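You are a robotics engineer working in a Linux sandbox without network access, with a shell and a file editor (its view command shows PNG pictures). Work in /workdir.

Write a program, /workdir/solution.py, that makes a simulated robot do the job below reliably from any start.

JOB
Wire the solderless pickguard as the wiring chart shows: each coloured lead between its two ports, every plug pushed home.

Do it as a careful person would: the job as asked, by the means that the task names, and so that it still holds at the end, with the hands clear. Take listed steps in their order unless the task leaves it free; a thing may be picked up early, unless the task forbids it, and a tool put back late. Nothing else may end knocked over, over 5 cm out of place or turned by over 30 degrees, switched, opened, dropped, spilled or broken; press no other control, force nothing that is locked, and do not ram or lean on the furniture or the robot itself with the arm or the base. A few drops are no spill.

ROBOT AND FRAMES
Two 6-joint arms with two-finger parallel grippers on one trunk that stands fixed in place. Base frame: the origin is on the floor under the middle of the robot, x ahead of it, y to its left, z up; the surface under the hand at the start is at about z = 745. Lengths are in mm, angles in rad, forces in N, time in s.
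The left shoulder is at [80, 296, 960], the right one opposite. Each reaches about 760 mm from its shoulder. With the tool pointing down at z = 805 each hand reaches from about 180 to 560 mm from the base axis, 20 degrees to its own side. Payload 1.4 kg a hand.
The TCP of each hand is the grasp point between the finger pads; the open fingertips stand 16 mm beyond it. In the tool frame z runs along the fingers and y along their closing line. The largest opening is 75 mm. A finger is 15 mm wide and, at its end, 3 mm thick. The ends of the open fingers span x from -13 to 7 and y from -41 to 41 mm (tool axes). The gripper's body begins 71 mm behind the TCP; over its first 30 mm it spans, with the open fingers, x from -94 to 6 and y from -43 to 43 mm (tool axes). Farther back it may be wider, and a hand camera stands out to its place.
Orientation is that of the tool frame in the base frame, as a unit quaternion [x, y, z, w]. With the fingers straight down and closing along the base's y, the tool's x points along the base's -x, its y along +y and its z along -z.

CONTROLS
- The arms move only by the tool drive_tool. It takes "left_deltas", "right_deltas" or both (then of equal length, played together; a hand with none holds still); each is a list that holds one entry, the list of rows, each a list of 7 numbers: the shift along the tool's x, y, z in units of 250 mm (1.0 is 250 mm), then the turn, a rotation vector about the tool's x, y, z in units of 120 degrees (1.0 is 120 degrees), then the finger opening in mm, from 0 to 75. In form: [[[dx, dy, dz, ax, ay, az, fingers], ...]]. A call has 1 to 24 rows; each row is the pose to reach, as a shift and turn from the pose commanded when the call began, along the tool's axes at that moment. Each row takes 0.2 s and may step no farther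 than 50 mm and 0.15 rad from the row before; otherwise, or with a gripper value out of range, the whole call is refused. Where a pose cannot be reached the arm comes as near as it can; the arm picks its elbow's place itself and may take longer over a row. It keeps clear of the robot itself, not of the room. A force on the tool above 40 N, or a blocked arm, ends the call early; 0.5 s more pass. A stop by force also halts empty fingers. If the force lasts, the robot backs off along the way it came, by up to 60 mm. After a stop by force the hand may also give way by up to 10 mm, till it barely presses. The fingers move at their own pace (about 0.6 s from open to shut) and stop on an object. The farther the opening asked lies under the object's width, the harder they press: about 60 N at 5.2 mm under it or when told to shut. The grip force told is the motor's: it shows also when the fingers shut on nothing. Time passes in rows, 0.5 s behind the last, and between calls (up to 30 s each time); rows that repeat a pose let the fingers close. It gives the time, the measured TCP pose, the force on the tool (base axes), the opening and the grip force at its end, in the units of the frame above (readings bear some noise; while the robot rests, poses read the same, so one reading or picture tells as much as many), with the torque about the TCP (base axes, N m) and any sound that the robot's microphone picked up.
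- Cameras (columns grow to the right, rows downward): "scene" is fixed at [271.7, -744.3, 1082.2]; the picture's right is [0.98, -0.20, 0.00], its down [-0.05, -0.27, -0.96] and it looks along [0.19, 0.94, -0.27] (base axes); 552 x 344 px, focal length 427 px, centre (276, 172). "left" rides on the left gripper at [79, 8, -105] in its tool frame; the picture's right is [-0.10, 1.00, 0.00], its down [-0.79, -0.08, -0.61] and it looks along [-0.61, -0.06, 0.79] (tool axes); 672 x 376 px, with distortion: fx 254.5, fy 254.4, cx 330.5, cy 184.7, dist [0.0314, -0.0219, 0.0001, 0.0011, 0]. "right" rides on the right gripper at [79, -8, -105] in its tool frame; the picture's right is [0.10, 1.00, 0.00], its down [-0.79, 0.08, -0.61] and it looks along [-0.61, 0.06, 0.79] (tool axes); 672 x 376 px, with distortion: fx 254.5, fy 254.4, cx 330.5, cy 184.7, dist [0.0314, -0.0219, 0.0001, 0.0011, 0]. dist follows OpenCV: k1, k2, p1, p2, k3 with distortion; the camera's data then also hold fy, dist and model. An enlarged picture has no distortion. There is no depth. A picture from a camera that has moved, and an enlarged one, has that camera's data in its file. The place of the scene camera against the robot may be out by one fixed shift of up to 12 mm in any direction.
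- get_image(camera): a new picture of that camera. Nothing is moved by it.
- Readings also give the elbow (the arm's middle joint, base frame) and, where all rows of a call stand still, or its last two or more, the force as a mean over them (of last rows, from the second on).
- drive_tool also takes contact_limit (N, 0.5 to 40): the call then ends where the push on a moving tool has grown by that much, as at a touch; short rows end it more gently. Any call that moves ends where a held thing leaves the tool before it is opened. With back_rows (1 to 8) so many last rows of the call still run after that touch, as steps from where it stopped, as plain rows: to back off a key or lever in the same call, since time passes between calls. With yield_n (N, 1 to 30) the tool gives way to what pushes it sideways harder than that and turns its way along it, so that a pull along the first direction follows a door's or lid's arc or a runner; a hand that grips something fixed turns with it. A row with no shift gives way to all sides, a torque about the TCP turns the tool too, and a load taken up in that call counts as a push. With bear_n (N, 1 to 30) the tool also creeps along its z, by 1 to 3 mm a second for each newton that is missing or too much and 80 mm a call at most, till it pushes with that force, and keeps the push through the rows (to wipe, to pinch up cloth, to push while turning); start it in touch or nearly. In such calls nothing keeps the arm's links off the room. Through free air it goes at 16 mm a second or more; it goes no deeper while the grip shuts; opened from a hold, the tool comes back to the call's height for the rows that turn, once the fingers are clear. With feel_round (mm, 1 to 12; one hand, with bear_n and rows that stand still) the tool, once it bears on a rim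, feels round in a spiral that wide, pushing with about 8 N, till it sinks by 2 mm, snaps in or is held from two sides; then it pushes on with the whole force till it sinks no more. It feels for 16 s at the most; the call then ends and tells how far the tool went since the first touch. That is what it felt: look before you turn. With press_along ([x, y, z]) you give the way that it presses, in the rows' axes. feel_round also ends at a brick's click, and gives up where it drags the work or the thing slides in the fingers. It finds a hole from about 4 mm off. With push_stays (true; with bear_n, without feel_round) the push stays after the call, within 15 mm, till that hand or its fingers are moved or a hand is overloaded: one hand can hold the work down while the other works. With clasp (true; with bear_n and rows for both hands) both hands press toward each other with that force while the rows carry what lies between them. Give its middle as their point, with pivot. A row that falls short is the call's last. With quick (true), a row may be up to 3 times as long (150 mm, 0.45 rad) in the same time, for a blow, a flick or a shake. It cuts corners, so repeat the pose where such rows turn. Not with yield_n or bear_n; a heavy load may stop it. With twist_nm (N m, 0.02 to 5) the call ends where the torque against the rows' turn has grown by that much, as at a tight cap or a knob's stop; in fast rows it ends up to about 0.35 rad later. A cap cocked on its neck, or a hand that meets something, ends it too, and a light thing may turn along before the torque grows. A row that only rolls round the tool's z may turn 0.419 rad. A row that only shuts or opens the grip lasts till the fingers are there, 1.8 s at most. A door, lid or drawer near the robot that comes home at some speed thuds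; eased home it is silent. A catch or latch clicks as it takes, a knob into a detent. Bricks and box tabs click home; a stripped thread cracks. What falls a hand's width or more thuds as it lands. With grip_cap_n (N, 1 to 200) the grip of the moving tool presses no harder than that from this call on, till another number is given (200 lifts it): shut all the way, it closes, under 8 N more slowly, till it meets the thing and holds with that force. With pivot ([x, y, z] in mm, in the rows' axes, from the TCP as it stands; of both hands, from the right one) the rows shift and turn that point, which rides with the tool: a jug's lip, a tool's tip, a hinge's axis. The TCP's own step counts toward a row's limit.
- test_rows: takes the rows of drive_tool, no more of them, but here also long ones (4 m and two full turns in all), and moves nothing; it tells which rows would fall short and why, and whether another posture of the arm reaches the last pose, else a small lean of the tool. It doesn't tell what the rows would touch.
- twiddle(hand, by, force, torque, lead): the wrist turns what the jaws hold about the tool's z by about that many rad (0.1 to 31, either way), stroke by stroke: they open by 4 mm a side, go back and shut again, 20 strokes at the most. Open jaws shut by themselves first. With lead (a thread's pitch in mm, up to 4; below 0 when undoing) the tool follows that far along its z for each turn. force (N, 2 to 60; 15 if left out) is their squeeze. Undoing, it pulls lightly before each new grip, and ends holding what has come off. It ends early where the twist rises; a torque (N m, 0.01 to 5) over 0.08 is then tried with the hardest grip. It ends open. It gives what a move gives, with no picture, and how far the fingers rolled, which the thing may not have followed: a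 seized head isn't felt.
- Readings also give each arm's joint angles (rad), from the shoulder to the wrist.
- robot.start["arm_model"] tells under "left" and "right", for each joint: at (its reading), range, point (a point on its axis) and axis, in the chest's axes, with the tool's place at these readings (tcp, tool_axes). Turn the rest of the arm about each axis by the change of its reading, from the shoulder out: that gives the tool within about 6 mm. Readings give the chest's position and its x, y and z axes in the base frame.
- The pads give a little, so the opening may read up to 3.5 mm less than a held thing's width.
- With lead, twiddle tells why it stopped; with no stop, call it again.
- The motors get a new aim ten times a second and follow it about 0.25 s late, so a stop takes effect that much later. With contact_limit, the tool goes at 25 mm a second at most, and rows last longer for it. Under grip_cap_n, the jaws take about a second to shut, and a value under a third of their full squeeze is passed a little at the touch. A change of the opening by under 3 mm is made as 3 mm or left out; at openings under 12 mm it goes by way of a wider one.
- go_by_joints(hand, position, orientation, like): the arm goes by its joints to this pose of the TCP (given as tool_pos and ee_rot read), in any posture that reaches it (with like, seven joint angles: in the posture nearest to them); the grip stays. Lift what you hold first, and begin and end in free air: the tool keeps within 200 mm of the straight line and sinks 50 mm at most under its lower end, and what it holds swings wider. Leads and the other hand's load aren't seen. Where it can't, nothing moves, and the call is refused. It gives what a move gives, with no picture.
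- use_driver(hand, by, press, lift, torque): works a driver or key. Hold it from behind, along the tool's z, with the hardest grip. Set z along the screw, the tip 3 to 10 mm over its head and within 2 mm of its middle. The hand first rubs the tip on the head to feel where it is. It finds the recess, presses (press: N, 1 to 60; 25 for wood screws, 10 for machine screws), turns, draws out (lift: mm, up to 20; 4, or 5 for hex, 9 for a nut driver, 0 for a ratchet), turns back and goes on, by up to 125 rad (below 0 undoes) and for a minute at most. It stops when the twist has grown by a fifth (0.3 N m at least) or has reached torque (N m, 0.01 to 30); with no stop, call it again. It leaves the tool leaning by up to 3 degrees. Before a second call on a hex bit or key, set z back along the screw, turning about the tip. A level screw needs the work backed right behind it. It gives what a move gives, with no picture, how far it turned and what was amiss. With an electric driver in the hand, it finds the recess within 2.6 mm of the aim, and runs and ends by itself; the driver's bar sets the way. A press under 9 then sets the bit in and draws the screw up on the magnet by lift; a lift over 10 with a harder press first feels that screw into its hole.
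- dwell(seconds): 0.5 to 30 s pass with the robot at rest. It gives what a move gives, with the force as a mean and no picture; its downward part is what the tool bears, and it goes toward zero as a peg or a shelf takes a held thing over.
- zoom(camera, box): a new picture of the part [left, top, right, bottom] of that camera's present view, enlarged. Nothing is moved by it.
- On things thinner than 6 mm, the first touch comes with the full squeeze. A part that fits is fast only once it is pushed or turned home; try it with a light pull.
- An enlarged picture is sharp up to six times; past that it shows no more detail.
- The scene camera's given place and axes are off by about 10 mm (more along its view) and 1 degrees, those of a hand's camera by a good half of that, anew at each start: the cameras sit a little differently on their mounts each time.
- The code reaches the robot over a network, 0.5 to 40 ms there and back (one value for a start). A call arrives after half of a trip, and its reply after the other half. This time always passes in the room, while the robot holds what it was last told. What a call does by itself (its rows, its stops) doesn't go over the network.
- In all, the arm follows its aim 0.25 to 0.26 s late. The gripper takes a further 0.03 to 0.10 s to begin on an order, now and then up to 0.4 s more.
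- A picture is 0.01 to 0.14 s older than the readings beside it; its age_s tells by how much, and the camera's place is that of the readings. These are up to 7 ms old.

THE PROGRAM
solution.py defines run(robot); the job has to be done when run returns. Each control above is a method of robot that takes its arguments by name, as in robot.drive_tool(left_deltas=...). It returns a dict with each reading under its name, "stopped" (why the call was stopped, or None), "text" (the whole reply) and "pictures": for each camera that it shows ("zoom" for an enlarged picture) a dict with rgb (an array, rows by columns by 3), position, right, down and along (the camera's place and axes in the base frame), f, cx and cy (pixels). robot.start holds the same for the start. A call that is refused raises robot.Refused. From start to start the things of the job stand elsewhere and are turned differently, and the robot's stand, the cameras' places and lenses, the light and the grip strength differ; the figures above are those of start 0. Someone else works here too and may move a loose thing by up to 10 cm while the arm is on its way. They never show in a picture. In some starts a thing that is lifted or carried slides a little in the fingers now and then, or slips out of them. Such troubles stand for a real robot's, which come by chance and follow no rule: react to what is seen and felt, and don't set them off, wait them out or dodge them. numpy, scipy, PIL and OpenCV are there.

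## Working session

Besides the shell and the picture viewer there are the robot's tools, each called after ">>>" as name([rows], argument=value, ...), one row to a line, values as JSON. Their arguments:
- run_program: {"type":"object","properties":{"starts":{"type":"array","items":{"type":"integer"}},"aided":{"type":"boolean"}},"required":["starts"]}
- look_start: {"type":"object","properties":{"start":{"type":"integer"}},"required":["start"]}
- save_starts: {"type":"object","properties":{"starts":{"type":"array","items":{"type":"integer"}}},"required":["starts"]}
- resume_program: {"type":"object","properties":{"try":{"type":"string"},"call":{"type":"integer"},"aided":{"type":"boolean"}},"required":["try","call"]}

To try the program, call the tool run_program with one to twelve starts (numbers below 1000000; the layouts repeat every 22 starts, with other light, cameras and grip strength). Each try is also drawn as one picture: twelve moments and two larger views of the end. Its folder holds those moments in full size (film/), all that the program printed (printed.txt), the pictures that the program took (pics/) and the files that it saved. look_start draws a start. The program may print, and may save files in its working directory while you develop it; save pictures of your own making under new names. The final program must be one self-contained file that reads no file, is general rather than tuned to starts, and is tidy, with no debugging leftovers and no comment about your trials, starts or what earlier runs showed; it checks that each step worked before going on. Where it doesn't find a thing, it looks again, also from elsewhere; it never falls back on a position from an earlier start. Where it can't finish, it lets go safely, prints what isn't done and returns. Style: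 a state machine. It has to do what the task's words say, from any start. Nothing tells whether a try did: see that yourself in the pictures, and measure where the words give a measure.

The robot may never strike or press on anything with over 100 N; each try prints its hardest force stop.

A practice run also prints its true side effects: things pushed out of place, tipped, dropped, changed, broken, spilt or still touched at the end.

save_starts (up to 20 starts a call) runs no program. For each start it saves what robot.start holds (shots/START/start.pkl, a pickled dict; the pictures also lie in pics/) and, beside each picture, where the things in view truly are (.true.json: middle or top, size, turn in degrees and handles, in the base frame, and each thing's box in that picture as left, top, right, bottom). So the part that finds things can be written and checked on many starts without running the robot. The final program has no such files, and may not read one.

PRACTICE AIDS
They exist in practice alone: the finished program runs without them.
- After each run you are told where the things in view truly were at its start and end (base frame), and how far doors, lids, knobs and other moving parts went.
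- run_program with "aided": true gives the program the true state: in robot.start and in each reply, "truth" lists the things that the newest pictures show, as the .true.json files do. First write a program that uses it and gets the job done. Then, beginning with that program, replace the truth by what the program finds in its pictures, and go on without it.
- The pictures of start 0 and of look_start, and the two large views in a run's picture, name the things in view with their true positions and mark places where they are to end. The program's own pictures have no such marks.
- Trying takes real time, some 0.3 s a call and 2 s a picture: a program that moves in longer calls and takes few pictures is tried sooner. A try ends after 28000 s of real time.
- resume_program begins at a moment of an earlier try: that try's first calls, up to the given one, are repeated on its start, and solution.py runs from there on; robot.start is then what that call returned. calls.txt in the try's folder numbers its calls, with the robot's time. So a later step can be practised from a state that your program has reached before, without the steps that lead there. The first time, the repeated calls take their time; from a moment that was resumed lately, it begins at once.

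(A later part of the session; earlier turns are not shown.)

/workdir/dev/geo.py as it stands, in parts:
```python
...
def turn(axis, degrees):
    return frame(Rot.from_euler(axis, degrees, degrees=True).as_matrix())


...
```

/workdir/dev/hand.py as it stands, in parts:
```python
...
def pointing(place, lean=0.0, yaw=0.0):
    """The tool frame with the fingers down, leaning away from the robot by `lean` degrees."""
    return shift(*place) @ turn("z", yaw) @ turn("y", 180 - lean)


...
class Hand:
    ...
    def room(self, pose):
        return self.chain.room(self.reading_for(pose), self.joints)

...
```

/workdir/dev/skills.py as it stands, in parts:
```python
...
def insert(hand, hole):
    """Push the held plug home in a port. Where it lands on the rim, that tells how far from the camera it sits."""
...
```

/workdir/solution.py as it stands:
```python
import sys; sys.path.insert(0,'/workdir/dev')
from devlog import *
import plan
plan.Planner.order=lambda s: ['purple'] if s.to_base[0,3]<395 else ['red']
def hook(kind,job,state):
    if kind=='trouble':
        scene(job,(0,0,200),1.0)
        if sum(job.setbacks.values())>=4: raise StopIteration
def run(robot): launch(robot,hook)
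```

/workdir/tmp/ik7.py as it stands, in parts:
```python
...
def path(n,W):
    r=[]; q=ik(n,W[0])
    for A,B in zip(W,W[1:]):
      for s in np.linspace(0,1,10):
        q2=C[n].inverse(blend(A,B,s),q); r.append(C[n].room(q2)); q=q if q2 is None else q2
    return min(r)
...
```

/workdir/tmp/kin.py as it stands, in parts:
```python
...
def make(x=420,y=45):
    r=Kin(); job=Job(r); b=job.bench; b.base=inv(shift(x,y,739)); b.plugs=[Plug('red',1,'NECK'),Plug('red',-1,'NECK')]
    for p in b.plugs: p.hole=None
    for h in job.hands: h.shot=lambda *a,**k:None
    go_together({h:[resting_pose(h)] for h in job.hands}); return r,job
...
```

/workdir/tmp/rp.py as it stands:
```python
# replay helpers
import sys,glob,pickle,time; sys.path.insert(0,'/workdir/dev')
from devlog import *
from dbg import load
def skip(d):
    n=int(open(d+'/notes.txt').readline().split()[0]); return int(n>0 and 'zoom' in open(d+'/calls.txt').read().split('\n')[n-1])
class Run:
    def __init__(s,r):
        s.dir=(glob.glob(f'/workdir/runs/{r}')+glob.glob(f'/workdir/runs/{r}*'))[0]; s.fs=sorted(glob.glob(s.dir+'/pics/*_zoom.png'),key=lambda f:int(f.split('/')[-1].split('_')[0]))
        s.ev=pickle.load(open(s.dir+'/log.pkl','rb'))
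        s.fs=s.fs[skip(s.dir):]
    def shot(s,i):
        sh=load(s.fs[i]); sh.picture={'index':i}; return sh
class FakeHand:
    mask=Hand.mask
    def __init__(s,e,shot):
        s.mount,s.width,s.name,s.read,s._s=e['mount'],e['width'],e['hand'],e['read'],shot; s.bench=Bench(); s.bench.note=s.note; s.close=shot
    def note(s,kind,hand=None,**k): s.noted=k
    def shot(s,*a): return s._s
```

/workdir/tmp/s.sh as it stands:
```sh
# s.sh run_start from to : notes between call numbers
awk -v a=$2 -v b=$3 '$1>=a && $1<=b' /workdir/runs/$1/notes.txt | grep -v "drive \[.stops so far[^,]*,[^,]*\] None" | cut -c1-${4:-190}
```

```bash
cd /workdir/tmp; cat > k4.py <<'E'
from kin import *
from multiprocessing import Pool
r,job=make(); C=job.hands[0]; H=job.hands[1]; b=job.bench
def two(a):
    x,y,z,lean=a
    hs=[h for h in range(-90,151,15) if H.room(b.base@pointing((x,y,z+150),lean,h)@turn('z',78))>0.1]
    return a,hs
if __name__=='__main__':
    P=list(product((380,460,540),(-120,-20,80),(1090,1170,1250,1330,1400)))
    L=(78,95,110,125,140)
    with Pool(2) as p: Q=dict(p.map(two,[(*q,l) for q in P for l in L]))
    f=lambda h:f'{h[0]:4d}..{h[-1]:4d}' if h else '    -     '
    for q in P: print(q,' hold',*[f(Q[(*q,l)])+'|' for l in L])
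E
time python k4.py; python - <<'E'
import sys; sys.path.insert(0,'/workdir/tmp')
from kin import *
r,job=make(); c=job.hands[0].chain; print(c.points,c.axes,c.tool)
E
```

```text
(380, -120, 1090)  hold  -15..  75|  -15..  75|  -15..  60|    0..  45|     -     |
(380, -120, 1170)  hold  -15..  75|  -15..  75|  -15..  60|  -15..  45|   15..  15|
(380, -120, 1250)  hold     -     |  -15..  75|  -30..  60|  -15..  45|  -15..  45|
(380, -120, 1330)  hold     -     |     -     |  -30..  60|  -30..  45|  -30..  45|
(380, -120, 1400)  hold     -     |     -     |     -     |  -30..  45|  -45..  45|
(380, -20, 1090)  hold    0..  90|  -15..  90|    0..  75|   15..  45|     -     |
(380, -20, 1170)  hold    0..  75|  -15..  90|  -15..  75|    0..  60|     -     |
(380, -20, 1250)  hold     -     |  -15..  90|  -15..  75|  -15..  60|    0..  60|
(380, -20, 1330)  hold     -     |     -     |  -15..  75|  -30..  60|  -15..  60|
(380, -20, 1400)  hold     -     |     -     |     -     |    0..  45|  -15..  60|
(380, 80, 1090)  hold    0..  90|  -15.. 105|    0..  90|   30..  75|     -     |
(380, 80, 1170)  hold   15..  60|  -15.. 105|    0..  90|    0..  75|   45..  60|
(380, 80, 1250)  hold     -     |    0..  60|  -15..  90|  -15..  75|    0..  75|
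(380, 80, 1330)  hold     -     |     -     |   30..  30|    0..  75|  -15..  75|
(380, 80, 1400)  hold     -     |     -     |     -     |     -     |     -     |
(460, -120, 1090)  hold  -30..  75|  -30..  75|  -15..  60|    0..  30|     -     |
(460, -120, 1170)  hold  -15..  60|  -30..  75|  -30..  60|  -15..  45|     -     |
(460, -120, 1250)  hold     -     |  -30..  60|  -30..  60|  -30..  45|  -15..  45|
(460, -120, 1330)  hold     -     |     -     |  -30..  45|  -45..  45|  -45..  45|
(460, -120, 1400)  hold     -     |     -     |     -     |  -15..  15|  -30..  45|
(460, -20, 1090)  hold  -15..  75|  -15..  90|  -15..  75|   15..  60|     -     |
(460, -20, 1170)  hold    0..  45|  -15..  90|  -15..  75|  -15..  60|   30..  45|
(460, -20, 1250)  hold     -     |  -15..  45|  -30..  75|  -30..  60|  -15..  60|
(460, -20, 1330)  hold     -     |     -     |    0..  30|  -15..  60|  -30..  60|
(460, -20, 1400)  hold     -     |     -     |     -     |     -     |     -     |
(460, 80, 1090)  hold    0..  75|  -15..  90|  -15..  75|   15..  75|     -     |
(460, 80, 1170)  hold     -     |  -15..  75|  -15..  75|  -15..  75|   15..  60|
(460, 80, 1250)  hold     -     |     -     |  -15..  60|  -15..  75|  -15..  60|
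(460, 80, 1330)  hold     -     |     -     |     -     |   15..  30|   15..  45|
(460, 80, 1400)  hold     -     |     -     |     -     |     -     |     -     |
(540, -120, 1090)  hold  -30..  60|  -45..  75|  -30..  60|    0..  45|     -     |
(540, -120, 1170)  hold  -15..  30|  -45..  60|  -45..  60|  -30..  45|    0..  45|
(540, -120, 1250)  hold     -     |  -15..  30|  -45..  60|  -45..  45|  -30..  45|
(540, -120, 1330)  hold     -     |     -     |     -     |  -30..  30|  -30..  45|
(540, -120, 1400)  hold     -     |     -     |     -     |     -     |     -     |
(540, -20, 1090)  hold  -15..  60|  -30..  75|  -30..  75|    0..  60|     -     |
(540, -20, 1170)  hold     -     |  -30..  60|  -30..  75|  -15..  60|    0..  60|
(540, -20, 1250)  hold     -     |     -     |  -15..  45|  -30..  60|  -30..  60|
(540, -20, 1330)  hold     -     |     -     |     -     |     -     |    0..  15|
(540, -20, 1400)  hold     -     |     -     |     -     |     -     |     -     |
(540, 80, 1090)  hold   15..  45|  -30..  75|  -15..  75|    0..  75|   45..  60|
(540, 80, 1170)  hold     -     |    0..  45|  -15..  60|  -15..  60|  -15..  60|
(540, 80, 1250)  hold     -     |     -     |     -     |    0..  45|    0..  30|
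(540, 80, 1330)  hold     -     |     -     |     -     |     -     |     -     |
(540, 80, 1400)  hold     -     |     -     |     -     |     -     |     -     |
[[  60.12  299.88  919.3 ]
 [  79.82  296.17  960.2 ]
 [ 105.52  291.36 1222.9 ]
 [ 353.4   244.96 1218.7 ]
 [ 392.6   237.64 1144.9 ]
 [ 353.9   244.66 1109.4 ]] [[ 0.    0.   -1.  ]
 [ 0.18  0.98  0.  ]
 [ 0.18  0.98  0.  ]
 [ 0.18  0.98  0.  ]
 [ 0.98 -0.18  0.  ]
 [-0.    0.01  1.  ]] [[ -1.     0.     0.   310.4 ]
 [  0.     1.    -0.01 243.88]
 [ -0.    -0.01  -1.   978.2 ]
 [  0.     0.     0.     1.  ]]
real	0m27.310s
user	0m52.502s
sys	0m0.091s
```

```bash
cd /workdir/tmp; ./s.sh 033_start35 113 124 200; echo ...; ./s.sh 033_start35 206 262 170
```

```text
113 t226.4 l     loose  [ 117.63 -184.98  412.53] up [ 2.95 45.59] yaw -141 share 0.62 281 [39] merit 0.94 off 73 deg [ -2.54 -12.94  20.55]
113 t226.4 l      arrange u=[0.66 0.44 0.6 ] tool=[ 0.47  0.   -0.88] pads=[0. 1. 0.] score=0.61 at=[ 405.  -95. 1090.] turn=15.0
117 t241.4 l     loose  [  29.06 -146.65  335.79] up [-10.71  46.72] yaw -133 share 0.69 247 [40] merit 1.06 off 6 deg [-13.52  -1.06  -5.02]
119 t245.0 l     loose  [  28.23 -147.2   336.81] up [-10.59  46.86] yaw -134 share 0.80 245 [41] merit 1.17 off 1 deg [0.08 0.82 1.16]
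121 t246.9 l     loose  [  28.11 -148.13  336.59] up [-10.64  46.91] yaw -133 share 0.78 240 [42] merit 1.15 off 2 deg [-0.05 -0.6   0.76]
123 t248.9 l     held [ 5.49  0.   20.43] lean 28.4 a -0.1 t 0.5 score 3.10 [43]
123 t248.9 ===== EXCHANGE purple ['VOLUME OUT', 'JACK SIG'] real 378 cpu 87
123 t248.9 r      face cost=-40.0 along=[ 0.44 -0.83 -0.34] leaving=[ 0.86  0.01 -0.51] n=53
...
206 t426.3 r     loose  [ 88.45  46.77 451.41] up [-33.15  45.18] yaw 128 share 0.73 274 [61] merit 1.06 off 98 deg [ 6.78 25.87 -7.29]
206 t426.3 r      arrange u=[ 0.98  0.01 -0.21] tool=[ 0.21  0.   -0.98] pads=[0. 1. 0.] score=0.39 at=[ 470.  110. 1180.] turn=75.0
210 t443.4 r     loose  [115.39  55.41 441.06] up [-53.83 -16.42] yaw -174 share 0.81 238 [62] merit 1.15 off 6 deg [-2.9   1.72 -2.59]
212 t446.7 r     loose  [115.29  54.78 440.34] up [-53.88 -16.14] yaw -175 share 0.75 225 [63] merit 1.09 off 0 deg [-0.5  -0.16 -0.82]
214 t448.4 r     loose  [114.57  56.46 440.49] up [-53.88 -15.83] yaw -172 share 0.87 245 [64] merit 1.15 off 1 deg [1.78 0.46 0.17]
216 t450.3 r     held [ 0.91  0.   19.6 ] lean 11.4 a -0.5 t 0.0 score 3.57 [65]
217 t453.0 ===== LOWER purple ['VOLUME OUT', 'JACK SIG'] real 672 cpu 145
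219 t456.5 r   fix [ -20.87 -163.18  157.11] jump [ 1.06  0.45 -1.11] 0.3 deg share 0.86 1507 [66] w 10.8
220 t456.5 l   fix [-23.88 -44.69 153.86] jump [ 0.39  1.7  -0.44] 0.3 deg share 0.93 1354 [67] w 10.8
222 t457.9 l   fix [-26.58 -53.57 101.47] jump [-0.98 -0.2  -0.31] 0.4 deg share 0.85 1521 [68] w 10.8
222 t457.9 ===== SEAT purple ['VOLUME OUT', 'JACK SIG'] real 683 cpu 146
222 t457.9 l      carry tilt=0 stops=0 of=0
224 t459.2 l   fix [-26.24 -53.95  95.4 ] jump [-0.82 -1.12  0.02] 0.3 deg share 0.85 1506 [69] w 10.8
227 t461.2 l   fix [-24.18 -51.66  88.84] jump [-0.27 -0.27  0.47] 0.1 deg share 0.77 1702 [70, 71] w 10.8
227 t461.2 l     held [ 5.59  0.   20.57] lean 27.9 a 0.2 t -0.5 score 3.40 [71]
227 t461.2 l      line miss=[0.95 0.46 4.02] F=[-1.6 -0.4  0. ]
228 t463.6 l      line miss=[1.03 0.46 4.27]
229 t465.7 l      line miss=[-0.36  0.58  1.55]
231 t470.7 l      push depth=15 force=26.3 snapped=False
234 t471.8 l   fix [-23.33 -52.63  82.44] jump [-0.06  0.29  0.1 ] 0.2 deg share 0.74 1668 [72, 73] w 10.8
234 t471.8 l     held [ 5.53  0.   20.61] lean 27.4 a -0.0 t -0.5 score 2.94 [73]
234 t471.8 l      sunk nose=[ 1.62 -0.55 -2.43] F=[-2.9  1.3  6.9]
238 t475.1 l   fix [-22.1  -52.35  87.47] jump [ 0.13  0.05 -0.2 ] 0.3 deg share 0.76 1691 [74, 75] w 10.8
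238 t475.1 l     held [ 6.53  0.11 18.79] lean 26.4 a 0.1 t -1.0 score 3.38 [75]
238 t475.1 l      line miss=[ 0.74 -0.25  3.68] F=[-0.9 -0.5  0.9]
240 t480.3 l      push depth=15 force=25.8 snapped=False
243 t481.4 l   fix [-22.41 -52.44  82.32] jump [-0.1  -0.39  0.15] 0.2 deg share 0.75 1661 [76, 77] w 10.8
243 t481.4 l     held [ 6.46  0.11 18.82] lean 25.9 a -0.0 t -0.5 score 2.99 [77]
243 t481.4 l      sunk nose=[ 0.18 -0.25 -1.52] F=[-2.5 -0.1  7. ]
247 t484.7 l   fix [-20.91 -51.99  86.07] jump [ 0.1   0.45 -0.57] 0.1 deg share 0.76 1661 [78, 79] w 10.8
247 t484.7 l     held [ 7.32  0.18 17.74] lean 26.4 a 0.2 t 0.5 score 3.36 [79]
247 t484.7 l      line miss=[0.05 0.21 2.81] F=[-0.3  1.2  0.7]
249 t490.1 l      push depth=15 force=26.0 snapped=False
252 t491.2 l   fix [-22.36 -52.54  82.38] jump [-0.27 -0.47  0.93] 0.1 deg share 0.75 1659 [80, 81] w 10.8
252 t491.2 l     held [ 7.17  0.18 17.72] lean 25.9 a -0.1 t -0.5 score 3.02 [81]
252 t491.2 l      sunk nose=[-0.87 -0.28 -0.78] F=[-3.4  1.7  7.1]
256 t494.5 l   fix [-19.28 -51.82  85.76] jump [ 0.35  0.33 -0.94] 0.2 deg share 0.76 1650 [82, 83] w 10.8
256 t494.5 l     held [ 7.79  0.22 17.17] lean 26.9 a 0.2 t 1.0 score 3.41 [83]
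256 t494.5 l      line miss=[0.93 0.32 2.81] F=[ 1.2 -1.   1.1]
258 t500.0 l      push depth=15 force=27.1 snapped=False
261 t501.1 l   fix [-19.23 -52.64  83.58] jump [-0.12 -0.62  1.32] 0.2 deg share 0.75 1637 [84, 85] w 10.8
261 t501.1 l     held [ 7.58  0.22 17.18] lean 25.9 a -0.1 t -1.0 score 3.33 [85]
261 t501.1 l      sunk nose=[ 2.11 -0.28  0.74] F=[-3.5  0.8 12.9]
```

```bash
cd /workdir/tmp; cat mo.py | head -40; RUN=033 GAMMA=.8 python mo.py 2 1 0 35:71,35:73,35:77,35:72
```

```text
# mo.py cols scale overlay(0/1) run:idx[,idx..] ...   crop centre option via env CROP=x0,y0,x1,y1
import os
from rp import *
cols=int(sys.argv[1]); sc=float(sys.argv[2]); ov=int(sys.argv[3]); ims=[]
crop=[int(v) for v in os.environ.get('CROP','0,0,672,378').split(',')]
for a in sys.argv[4:]:
    r,ii=a.split(':'); R=Run(r if '_' in r else os.environ.get('RUN','024')+'_start'+r)
    for i in map(int,ii.split(',')):
        s=R.shot(i); k=sc*672/s.width; im=cv2.resize(s.rgb[:,:,::-1],(int(672*sc),int(378*sc)),interpolation=cv2.INTER_CUBIC if k>1 else cv2.INTER_AREA)
        g=float(os.environ.get('GAMMA',1)); im=(255*(im/255.)**g).astype(np.uint8)
        for e in R.ev if ov else []:
            if i in e.get('pics',[]) and 'camera' in e:
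                fn={'standing':standing_plug,'loose':loose_plug}.get(e['kind'])
                if e['kind'] in('fix','lost') and ov>1:
                    b=Bench(); b.plugs=[Plug(*p) for p in e['plugs'] if p[2]]; fn=b.edges
                if fn:
                    t=Trace(s,fn(e['camera'][:3,3]),e['camera'])
                    for p in t.pixels[::2]: cv2.circle(im,tuple((p*k+(k-1)/2).round().astype(int)),1,(0,255,0) if e['kind'] in('fix','lost') else (255,0,255),-1)
        x0,y0,x1,y1=[int(v*sc) for v in crop]; im=im[y0:y1,x0:x1].copy()
        cv2.putText(im,f'{r[-7:]}:{i}',(5,18),0,.55,(0,255,255),2); ims.append(im)
while len(ims)%cols: ims.append(ims[0]*0)
cv2.imwrite('/workdir/tmp/m.png',np.vstack([np.hstack(ims[k:k+cols]) for k in range(0,len(ims),cols)]))Traceback (most recent call last):
  File "/workdir/tmp/mo.py", line 7, in <module>
    r,ii=a.split(':'); R=Run(r if '_' in r else os.environ.get('RUN','024')+'_start'+r)
    ^^^^
ValueError: too many values to unpack (expected 2)
```

View /workdir/tmp/m.png

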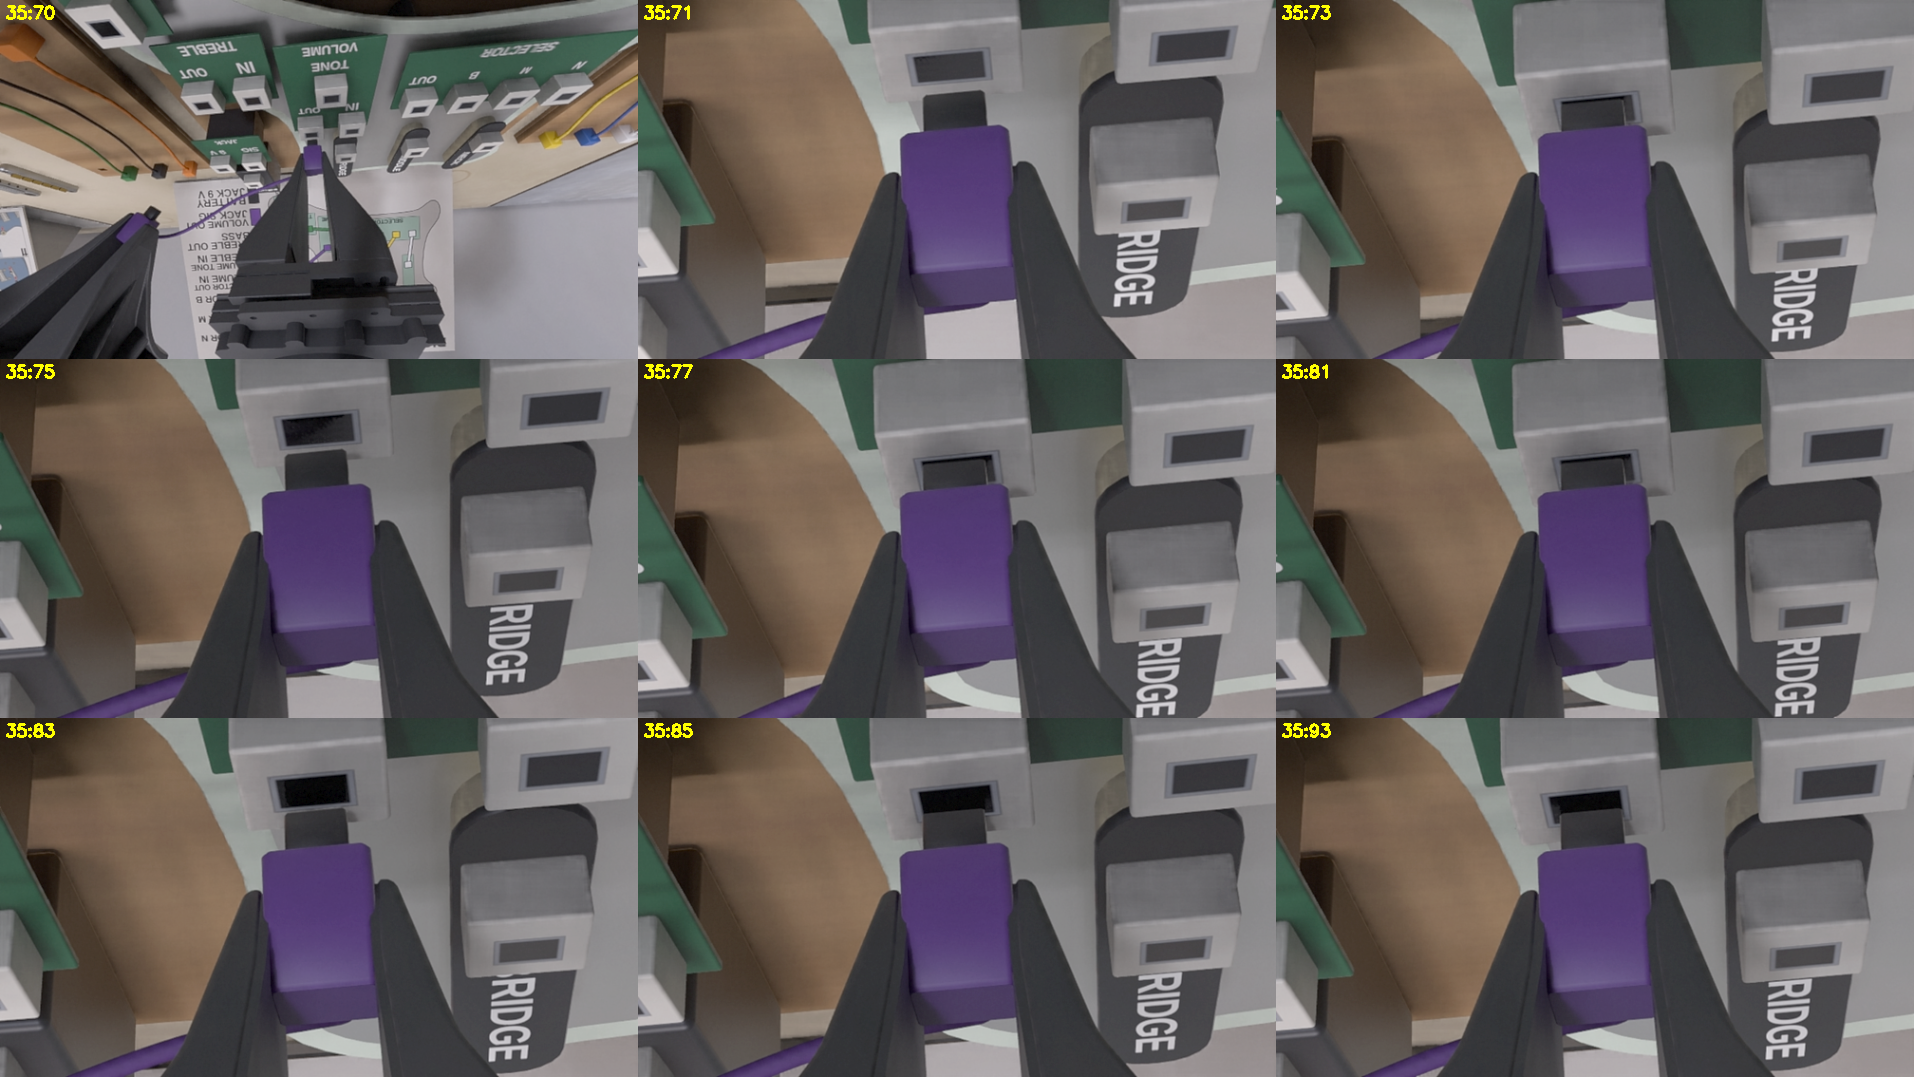

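```bash
cd /workdir; grep -l "feel_round" -r old dev tmp/*.py runs/*/*.py runs/*/calls.txt 2>/dev/null | head; cat dev/xp.py | head -70; ls old; ls runs | wc -l; df -h . | tail -1
```

```text
runs/009_start0/solution.py
"""experiment helpers (development only)"""
from dbg import *
EDG,BOX=board_model()
def board_edges(eye):
    e=EDG.seen_from(eye); return e[~behind(e.point+unit(e.out)*(e.round[:,None]+.2),eye,BOX)]
def O(p,yaw=0,pitch=0): return shift(*p)@turn('z',yaw)@turn('y',180-pitch)
class H:
    def __init__(s,robot,name,origin,log):
        s.robot,s.name,s.log=robot,name,log; s.take(robot.start); s.aim=s.read.copy(); s.g=75; s.A=shift(*(-np.array(origin,float))); s.B=np.eye(4); s.nom=nominal(name); s.mount=s.nom; s.n=0; s.camread=None
    def take(s,r):
        s.r=r; s.read=frame(Rot.from_quat(r[s.name+'_ee_rot']).as_matrix(),r[s.name+'_tool_pos']); s.width=r[s.name+'_gripper_width']
    @property
    def pose(s): return s.A@s.read@s.B
    def rows(s,Ts,g=None,say=False,**kw):
        if g is not None: s.g=g
        rs=[[*(x[:3]/250),*(x[3:]/(2*np.pi/3)),s.g] for x in (untwist(inv(s.aim)@T) for T in Ts)]
        r=s.robot.drive_tool(**{s.name+'_deltas':[[[float(v) for v in x] for x in rs]]},**kw); s.take(r); s.aim=Ts[-1]
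        ex=[l for l in r['text'].split('\n') if not l.startswith(('left_','right_','chest','t:','left joints','right joints'))]
        if r['stopped'] or 'bear_n' in kw or any('reach' in l for l in ex): s.aim=s.read.copy()
        if ex or r['stopped'] or say: print('   ',s.name,r['t'],ex,r['stopped'],'pose',s.pose[:3,3],'F',r[s.name+'_wrist_force'],'w',s.width,r[s.name+'_gripper_force'])
        return r
    def line(s,T,step=30):
        x=untwist(inv(s.aim)@T); n=min(24,int(max(np.linalg.norm(x[:3])/step,np.linalg.norm(x[3:])/0.12))+1)
        return [blend(s.aim,T,k/n) for k in range(1,n+1)]
    def go(s,W,g=None,step=30,**kw): return s.rows(s.line(inv(s.A)@W@inv(s.B),step),g,**kw)
    def by(s,d,g=None,step=5,**kw): return s.rows(s.line(shift(*d)@s.aim,step),g,**kw)
    def nudge(s,W,tol=.4,n=6):
        for k in range(n):
            goal=inv(s.A)@W@inv(s.B); e=goal[:3,3]-s.read[:3,3]
            if np.linalg.norm(e)<tol and angle(goal,s.read)<.7: break
            s.rows([frame(goal[:3,:3],s.aim[:3,3]+e*(1 if k==0 else .7))])
        return k,np.linalg.norm(e)
    def shot(s,point=None,zoom=1):
        if zoom==1: box=[0,0,672,376]
        else:
            p=apply(inv(s.mount),point); u,v=p[:2]/p[2]*254.5+(330.5,184.7); w,h=336/zoom,189/zoom
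            u=np.clip(u,w,672-w);v=np.clip(v,h,376-h); box=[int(u-w),int(v-h),int(u+w),int(v+h)]
        pic=s.robot.zoom(camera=s.name,box=box)['pictures']['zoom']; sh=Shot(pic); sh.pic=pic; return sh
    def calib(s):
        sh=s.shot((0,0,8),2.2);E=finger_edges(s.width);best=None
        for dz in (-18,-12,-6,0,6,12,18):
            c=s.nom@shift(0,0,dz);t=Trace(sh,E,c);c=slid(c,sh,t.best_shift(sh.f*.1),140-dz)
            f=Fit([sh],lambda e:E,s.nom,doubt(np.eye(4),10,.7),(6,4,3,2,2),c)
            if best is None or f.good>best.good:best=f
        s.mount=best.camera; print('mount',s.mount[:3,3],best.share)
    def fix(s,reach=10,zoom=0,mm=3,deg=1.5,tag=''):
        shots=[s.shot()]+([s.shot((0,0,22),zoom)] if zoom else [])
        for sh in shots: sh.covered=sh.silhouette([apply(inv(s.mount),h) for h in hand_hulls(s.width)],sh.f*.008)
        s.read=frame((shots[0].read@inv(s.nom))[:3,:3],s.read[:3,3])
        prior=s.pose@s.mount; c=slid(prior,shots[0],Trace(shots[0],board_edges(prior[:3,3]),prior).best_shift(reach),170)
        inf=doubt(inv(s.mount),mm,deg)
        f=Fit(shots[:1],board_edges,prior,inf,(6,5,4,3,2,2),c)
        if zoom: f=Fit(shots,board_edges,prior,inf,(4,3,2,2),f.camera)
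        T=f.camera@inv(s.mount); d=T[:3,3]-s.pose[:3,3]; a=angle(T,s.pose); s.B=inv(s.A@s.read)@T
        print('fix',tag,T[:3,3],'jump',d,round(a,2),'share %.2f'%f.share,f.count,'spread %.2f'%f.spread(inv(s.mount)[:3,3]))
        s.log.append(dict(tag=tag,hand=s.name,pics=[x.pic for x in shots],camera=f.camera,mount=s.mount,width=s.width,r=s.r)); s.shots=shots
        return f
def scene(robot,base,zoom=4):
    c=robot.start['pictures'].get('scene') or scene.c
    d=np.array(base)-c['position'];u=c['cx']+c['f']*d@c['right']/(d@c['along']);v=c['cy']+c['f']*d@c['down']/(d@c['along']);w,h=276/zoom,172/zoom
    u=np.clip(u,w,552-w);v=np.clip(v,h,344-h)
    return robot.zoom(camera='scene',box=[int(u-w),int(v-h),int(u+w),int(v+h)])
def truth(r,name):
    print('   truth',[(t['centre'],t.get('yaw'),t.get('tilt')) for t in r.get('truth',[]) if t['name']==name+' plug'])
dev1
dev_031
dev_033pre
solution_032.py
v2
v3
v4
82
/dev/vda        252G  7.5G   74G  10% /
```

```bash
cd /workdir; cat runs/009_start0/solution.py | tail -40; cut -c1-260 runs/009_start0/printed.txt | tail -50; ls runs | sed 's/_start.*//' | uniq -c | tr '\n' ' '
```

```text
import sys,pickle; sys.path.insert(0,'/workdir/dev')
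from xp import *
import io,contextlib
def quiet(f,*a,**k):
    with contextlib.redirect_stdout(io.StringIO()): return f(*a,**k)
def run(robot):
  log=[]; org=np.array([420,45,739])
  try:
    L=H(robot,'left',org,log);R=H(robot,'right',org,log)
    R.go(O([-200,-300,330]))
    L.go(O([-80,230,120])); L.calib(); L.fix(25,mm=10,deg=4)
    P=12
    def pick(x,y,top):
        L.go(O([x,y,top+40],0,P),26); L.fix(); L.go(O([x-2,y,top+20],0,P));L.fix()
        G=O([x-2.5,y,top+4.5],0,P); L.go(G,step=6); L.nudge(G); L.fix(zoom=6,tag='open'); L.nudge(G)
        L.rows([L.aim]*4,0,say=True); L.fix(zoom=6,tag='shut'); grip=inv(L.pose)@shift(x,y,top); print('plug top in tool',grip[:3,3])
        L.by((0,0,14),step=3);L.fix(zoom=6,tag='lifted')
        return grip
    g=quiet(pick,80,205,31)
    L.go(O([20,170,95],0,P),step=12); quiet(L.fix)
    x,y=-37,99
    at=lambda h,d=(0,0): shift(x+d[0],y+d[1],PORT_TOP+24+h)@inv(g)
    top=lambda: ((L.pose@g)[:3,3]-(x,y,PORT_TOP+24)).round(1)
    heard=lambda r:[l for l in r['text'].split('\n') if not l.startswith(('left_','right_','chest','t:','left joints','right joints'))]
    for feel,d in [(0,d) for d in [(0,0),(1,0),(-1,0),(2,0),(-2,0),(3,0),(-3,0),(0,1),(0,-1),(0,2),(0,-2),(0,3),(0,-3)]]+[(1,d) for d in [(0,0),(3,0),(-3,0),(0,3),(-2.5,-2.5)]]:
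        quiet(L.go,at(6,d),step=12); quiet(L.fix); quiet(L.go,at(2,d)); L.nudge(at(1.5,d)); quiet(L.fix,zoom=6,tag='above'); L.nudge(at(1,d)); s0=top(); a0=L.aim.copy()
        if feel:
            r=quiet(L.rows,[L.aim]*4,bear_n=24,feel_round=4,press_along=list(map(float,L.pose[:3,:3].T@(0,0,-1))))
            print('feel',d,s0,'->',top(),r['left_wrist_force'],heard(r),r['t'])
            quiet(L.fix,zoom=6,tag='felt'); print('     fix',top())
        else:
            r=quiet(L.by,(0,0,-7),step=1.5); s1=top(); f1=r['left_wrist_force']
            quiet(L.fix,zoom=6,tag='touch'); s2=top()
            r=quiet(L.by,(0,0,-14),step=1.5)
            print('push',d,s0,'->',s1,s2,f1,'->',top(),r['left_wrist_force'],heard(r))
        print('      ',[(t['centre'],t.get('yaw'),t.get('tilt')) for t in scene(robot,org+(x,y,60),6).get('truth',[]) if t['name']=='yellow plug' and t['centre'][2]>790])
        r=quiet(L.go,at(12),step=3); print('       out',top(),heard(r))
  finally: pickle.dump(log,open('log.pkl','wb'))
push (2, 0) [2.6 0.3 1.4] -> [ 2.4  0.9 -2.2] [ 2.6 -0.1 -1.2] [-0.1, -0.8, 10.9] -> [-0.6  1.5 -7.9] [-3.5, 0.9, 29.8] []
       [([386.0, 143.0, 808.0], -180.0, 0)]
       out [-0.6  0.  10.9] []
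push (-2, 0) [-2.1 -0.1  1.2] -> [-2.6  0.5 -2.5] [-2.1 -0.2 -1.3] [-1.2, 0.3, 10.0] -> [-5.1  0.8 -8.7] [-2.9, 0.9, 30.1] []
       [([381.0, 143.0, 808.0], -180.0, 3)]
       out [ 0.  -0.6 11. ] []
push (3, 0) [ 3.2 -0.2  1.2] -> [ 1.5  0.4 -2.8] [ 1.7  0.8 -2.2] [-1.5, 0.4, 2.5] -> [  1.    1.2 -10.4] [-1.8, 0.6, 23.2] ['heard: snap']
       [([384.0, 144.0, 801.0], -180.0, 4)]
       out [-0.5 -0.2 10.6] ['heard: pop']
push (-3, 0) [-1.7  0.4  0.9] -> [-2.3  0.  -2.2] [-2.6 -0.9 -1.7] [-0.6, 0.8, 7.4] -> [-6.8  0.4 -9. ] [-2.9, 1.4, 32.4] []
       [([380.0, 142.0, 808.0], -180.0, 4)]
       out [ 0.  -1.1  9.9] []
push (0, 1) [0.7 1.2 2.3] -> [ 1.1  0.3 -2.8] [ 1.6  0.9 -2.4] [-0.2, -0.3, 4.5] -> [  0.9   0.6 -10.2] [-1.5, 0.0, 22.1] ['heard: snap']
       [([384.0, 144.0, 801.0], -180.0, 4)]
       out [-0.1 -1.3 10.1] ['heard: pop']
push (0, -1) [-0.  -1.   1.2] -> [ 0.6 -0.9 -2.8] [ 0.7 -1.7 -1.7] [-1.4, 0.0, 6.0] -> [-2.8 -0.2 -8.5] [-2.1, 2.6, 29.4] []
       [([383.0, 142.0, 808.0], -180.0, 4)]
       out [ 0.4 -2.1 10.9] []
push (0, 2) [-0.2  2.   1. ] -> [-0.   1.6 -2.9] [ 1.   2.4 -1.8] [0.8, 0.3, 12.5] -> [-2.   3.5 -8.1] [-2.4, 1.6, 30.4] []
       [([383.0, 146.0, 808.0], -180.0, 4)]
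       out [ 0.2  1.  10.3] []
push (0, -2) [ 0.2 -2.2  1. ] -> [ 0.4 -1.3 -3.1] [ 0.2 -2.9 -1.8] [-0.5, 0.3, 7.7] -> [-3.  -2.7 -6.8] [-2.2, 1.6, 29.6] []
       [([382.0, 140.0, 808.0], -180.0, 4)]
       out [-0.7 -0.8  9.7] []
push (0, 3) [0.1 2.9 0.8] -> [-0.8  2.3 -2.8] [ 0.1  3.8 -1.8] [0.7, -0.1, 8.9] -> [-3.3  6.7 -8.7] [-2.5, 0.3, 29.8] []
       [([382.0, 147.0, 808.0], -179.0, 4)]
       out [-0.6 -0.2  9.6] []
push (0, -3) [-1.3 -3.   0.7] -> [-0.2 -2.9 -3. ] [-0.3 -3.3 -1.8] [0.2, 0.1, 9.7] -> [-3.7 -2.2 -7.9] [-2.0, 2.0, 30.0] []
       [([382.0, 140.0, 808.0], -180.0, 4)]
       out [-1.1 -0.8 10.6] []
feel (0, 0) [-0.7  1.2  1.1] -> [-0.8  0.4 -2.8] [0.2, 1.7, 9.9] ['the left tool went since the first touch: [0.3, -0.2, -0.1]'] 253.8
     fix [-0.3  0.7 -2. ]
       [([382.0, 144.0, 808.0], -179.0, 4)]
       out [0.  1.2 6.6] []
feel (3, 0) [1.9 0.7 0.3] -> [ 0.9 -0.7 -9.4] [-0.5, 0.3, 2.5] ['the left tool went since the first touch: [-0.3, -0.6, -5.4]', 'heard: snap', 'stopped in row 4 (left hand): it sank and bears again, or is held from two sides; the commanded pose is now the meas
     fix [ 1.8  0.3 -8.3]
       [([384.0, 144.0, 801.0], -179.0, 6)]
       out [-0.8 -1.1  9.2] ['heard: pop']
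feel (-3, 0) [-2.8  0.2  1. ] -> [-2.1 -1.3 -2.5] [0.9, 0.5, 9.5] ['the left tool went since the first touch: [0.4, -0.2, -0.1]'] 300.5
     fix [-1.8 -1.2 -1.9]
       [([380.0, 142.0, 808.0], 180.0, 5)]
       out [-0.7 -0.   7. ] []
feel (0, 3) [0.3 2.6 1.8] -> [ 0.6  2.6 -3. ] [0.8, -0.1, 8.9] ['the left tool went since the first touch: [0.3, -0.2, 0.0]'] 330.2
     fix [ 1.   2.9 -1.9]
       [([383.0, 146.0, 808.0], -179.0, 5)]
       out [0.  1.  8.5] []
feel (-2.5, -2.5) [-3.2 -2.3  0.7] -> [-3.  -3.5 -3.2] [1.1, -1.0, 8.9] ['the left tool went since the first touch: [0.4, -0.1, 0.0]'] 359.8
     fix [-2.5 -3.4 -1.9]
       [([380.0, 140.0, 808.0], -179.0, 5)]
       out [-0.9  0.8  7.7] []
      1 002       1 003       1 004       2 005       1 006       1 007       1 008       1 009       1 010       1 011       1 012       1 013       1 014       1 015       1 016       1 017       1 018       1 019       1 020       1 021       1 022       4 023      12 024       1 026       2 027       1 028      12 030      12 031      12 032       4 033 
```

```bash
cd /workdir/tmp; ./s.sh 033_start35 262 310 170 | grep -v " fix \| held"; CROP=190,0,470,200 RUN=033 GAMMA=.7 python mo.py 3 2.2 0 35:73,77,81,85,89,93,97,101,105
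```

```text
265 t504.3 l      line miss=[-0.65  0.89  3.17] F=[ 0.5 -0.1  0. ]
267 t509.8 l      push depth=15 force=27.1 snapped=False
270 t510.9 l      sunk nose=[-0.66 -0.09 -0.88] F=[-4.   2.5  7.2]
274 t514.4 l      line miss=[-1.67  1.01  2.08] F=[-2.6  1.4  0. ]
276 t519.8 l      push depth=15 force=28.4 snapped=False
279 t520.9 l      sunk nose=[1.03 0.68 0.81] F=[-3.8  0.5 10.4]
283 t524.4 l      line miss=[ 0.68 -0.74  3.67] F=[-0.1  0.1  0.8]
285 t529.9 l      push depth=15 force=26.5 snapped=False
288 t531.0 l      sunk nose=[-0.75 -0.87 -0.19] F=[-2.4  1.5  7.8]
292 t534.2 l      line miss=[ 1.33 -0.08  3.52] F=[ 0.4 -0.3  0.3]
294 t539.5 l      push depth=15 force=27.4 snapped=False
297 t540.6 l      sunk nose=[2.56 0.87 0.49] F=[-4.4  1.4 10.9]
301 t544.1 l      line miss=[-2.55  0.59  2.3 ] F=[ 0.2 -0.4  0. ]
303 t549.4 l      push depth=15 force=27.0 snapped=False
306 t550.5 l      sunk nose=[-0.51 -0.24 -1.  ] F=[-3.   1.3  8.1]
307 t551.9 !!!!! TROUBLE the purple plug does not go into VOLUME OUT
308 t551.9 SCENE 106
308 t551.9 END real 877 cpu 150
```

View /workdir/tmp/m.png

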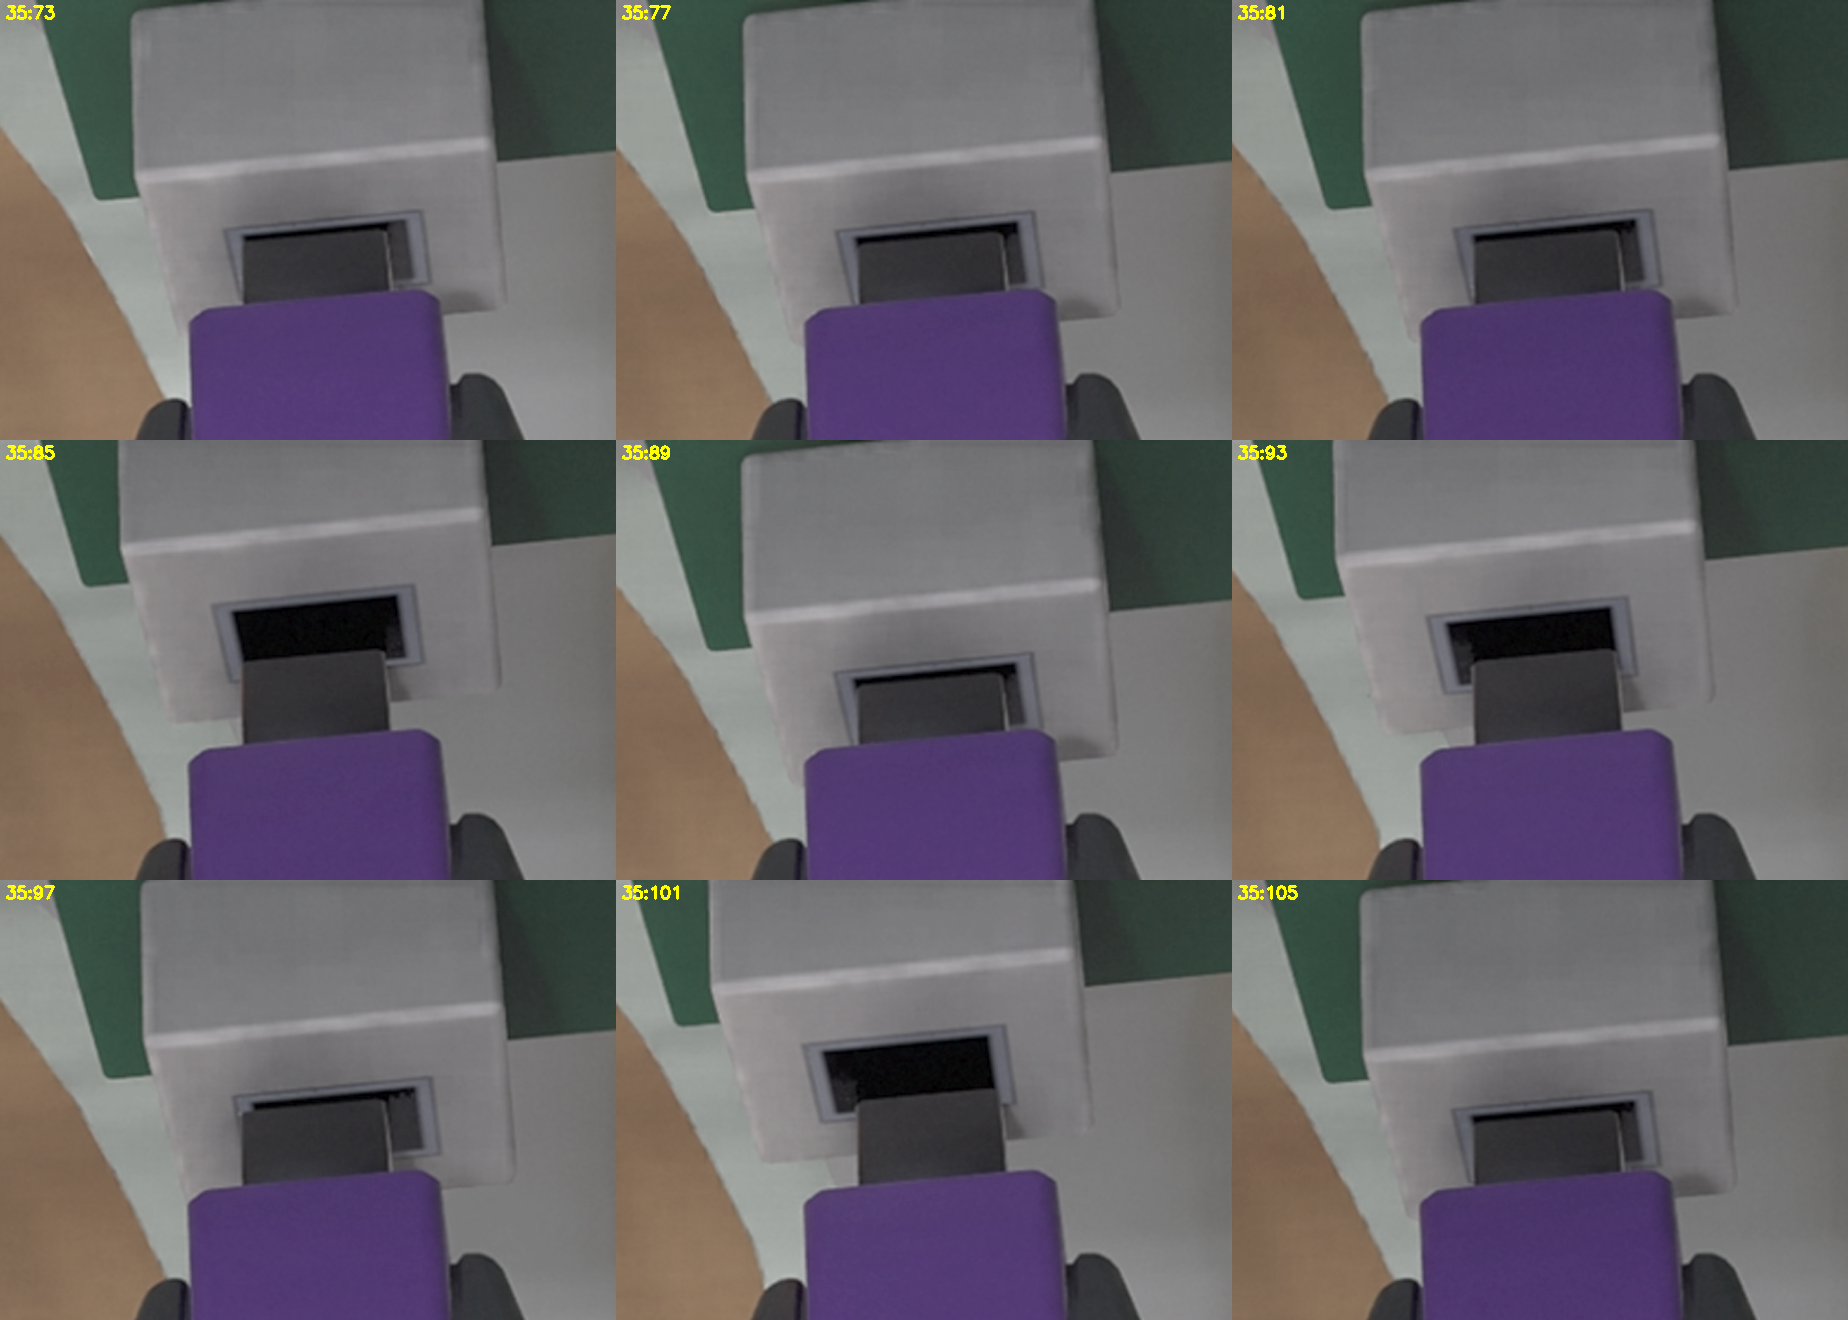

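```bash
cd /workdir; ls runs/033_start35 runs/032_start53; sed -n '228,236p' runs/033_start35/calls.txt | cut -c1-700; cat tmp/st.py; cat tmp/pt.py
```

```text
runs/032_start53:
calls.txt
film
film.png
pics
printed.txt
solution.py

runs/033_start35:
calls.txt
film
film.png
log.pkl
notes.txt
pics
printed.txt
snaps.pkl
solution.py
228 463.6 s drive_tool
229 465.7 s drive_tool
230 469.8 s drive_tool
231 470.7 s drive_tool
232 471.8 s drive_tool
233 471.8 s zoom
234 471.9 s zoom
235 473.1 s drive_tool
236 475.1 s drive_tool
# st.py RUN : insertion statistics
import sys,glob,re
import numpy as np
tot=0;first=0
for f in sorted(glob.glob(f'/workdir/runs/{sys.argv[1]}_*/notes.txt')):
    out=[];cur=None;walk=False
    for l in open(f):
        m=re.search(r'===== (\w+) (\w+) (\[.*\])',l)
        if m:
            if cur and cur['n']:
                tot+=1; first+=cur['n']==1
                if cur['n']>1 or cur['walk'] or cur['z']>-6.4 or len(sys.argv)>2: out.append(f"{cur['call']}:{cur['c']}{'W' if cur['walk'] else ''} {cur['h']}->{cur['t']} n={cur['n']} z={cur['z']:.1f} F={cur['F']:.0f}")
            cur=None
            if m[1]=='SEAT': cur=dict(c=m[2],T=eval(m[3]),n=0,walk=walk,call=l.split()[0])
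            walk=m[1]=='WALK'
        m=re.search(r' ([lr]) +sunk nose=\[(.*?)\] F=\[(.*?)\]',l)
        if m and cur: cur['n']+=1; cur['z']=float(m[2].split()[2]); cur['F']=float(m[3].split()[2]); cur['h']=m[1]; cur['t']=cur['T'][m[1]=='r']
    print(f.split('/')[-2],'; '.join(out))
print(tot,first)
# pt.py RUNDIR t0 t1 : zoom pictures with their time, camera and enlargement
import sys,glob,os,json
d=glob.glob(f'/workdir/runs/{sys.argv[1]}')[0]
fs=sorted(glob.glob(d+'/pics/*_zoom.json'),key=lambda f:int(os.path.basename(f).split('_')[0]))
calls=[l.split() for l in open(d+'/calls.txt') if 'zoom' in l]
for f,c in zip(fs,calls):
    j=json.load(open(f))
    if float(sys.argv[2])<=float(c[1])<=float(sys.argv[3]): print(os.path.basename(f).split('_')[0],'call',c[0],'t',c[1],'f',round(j['f']),[round(v) for v in j['position']])
```

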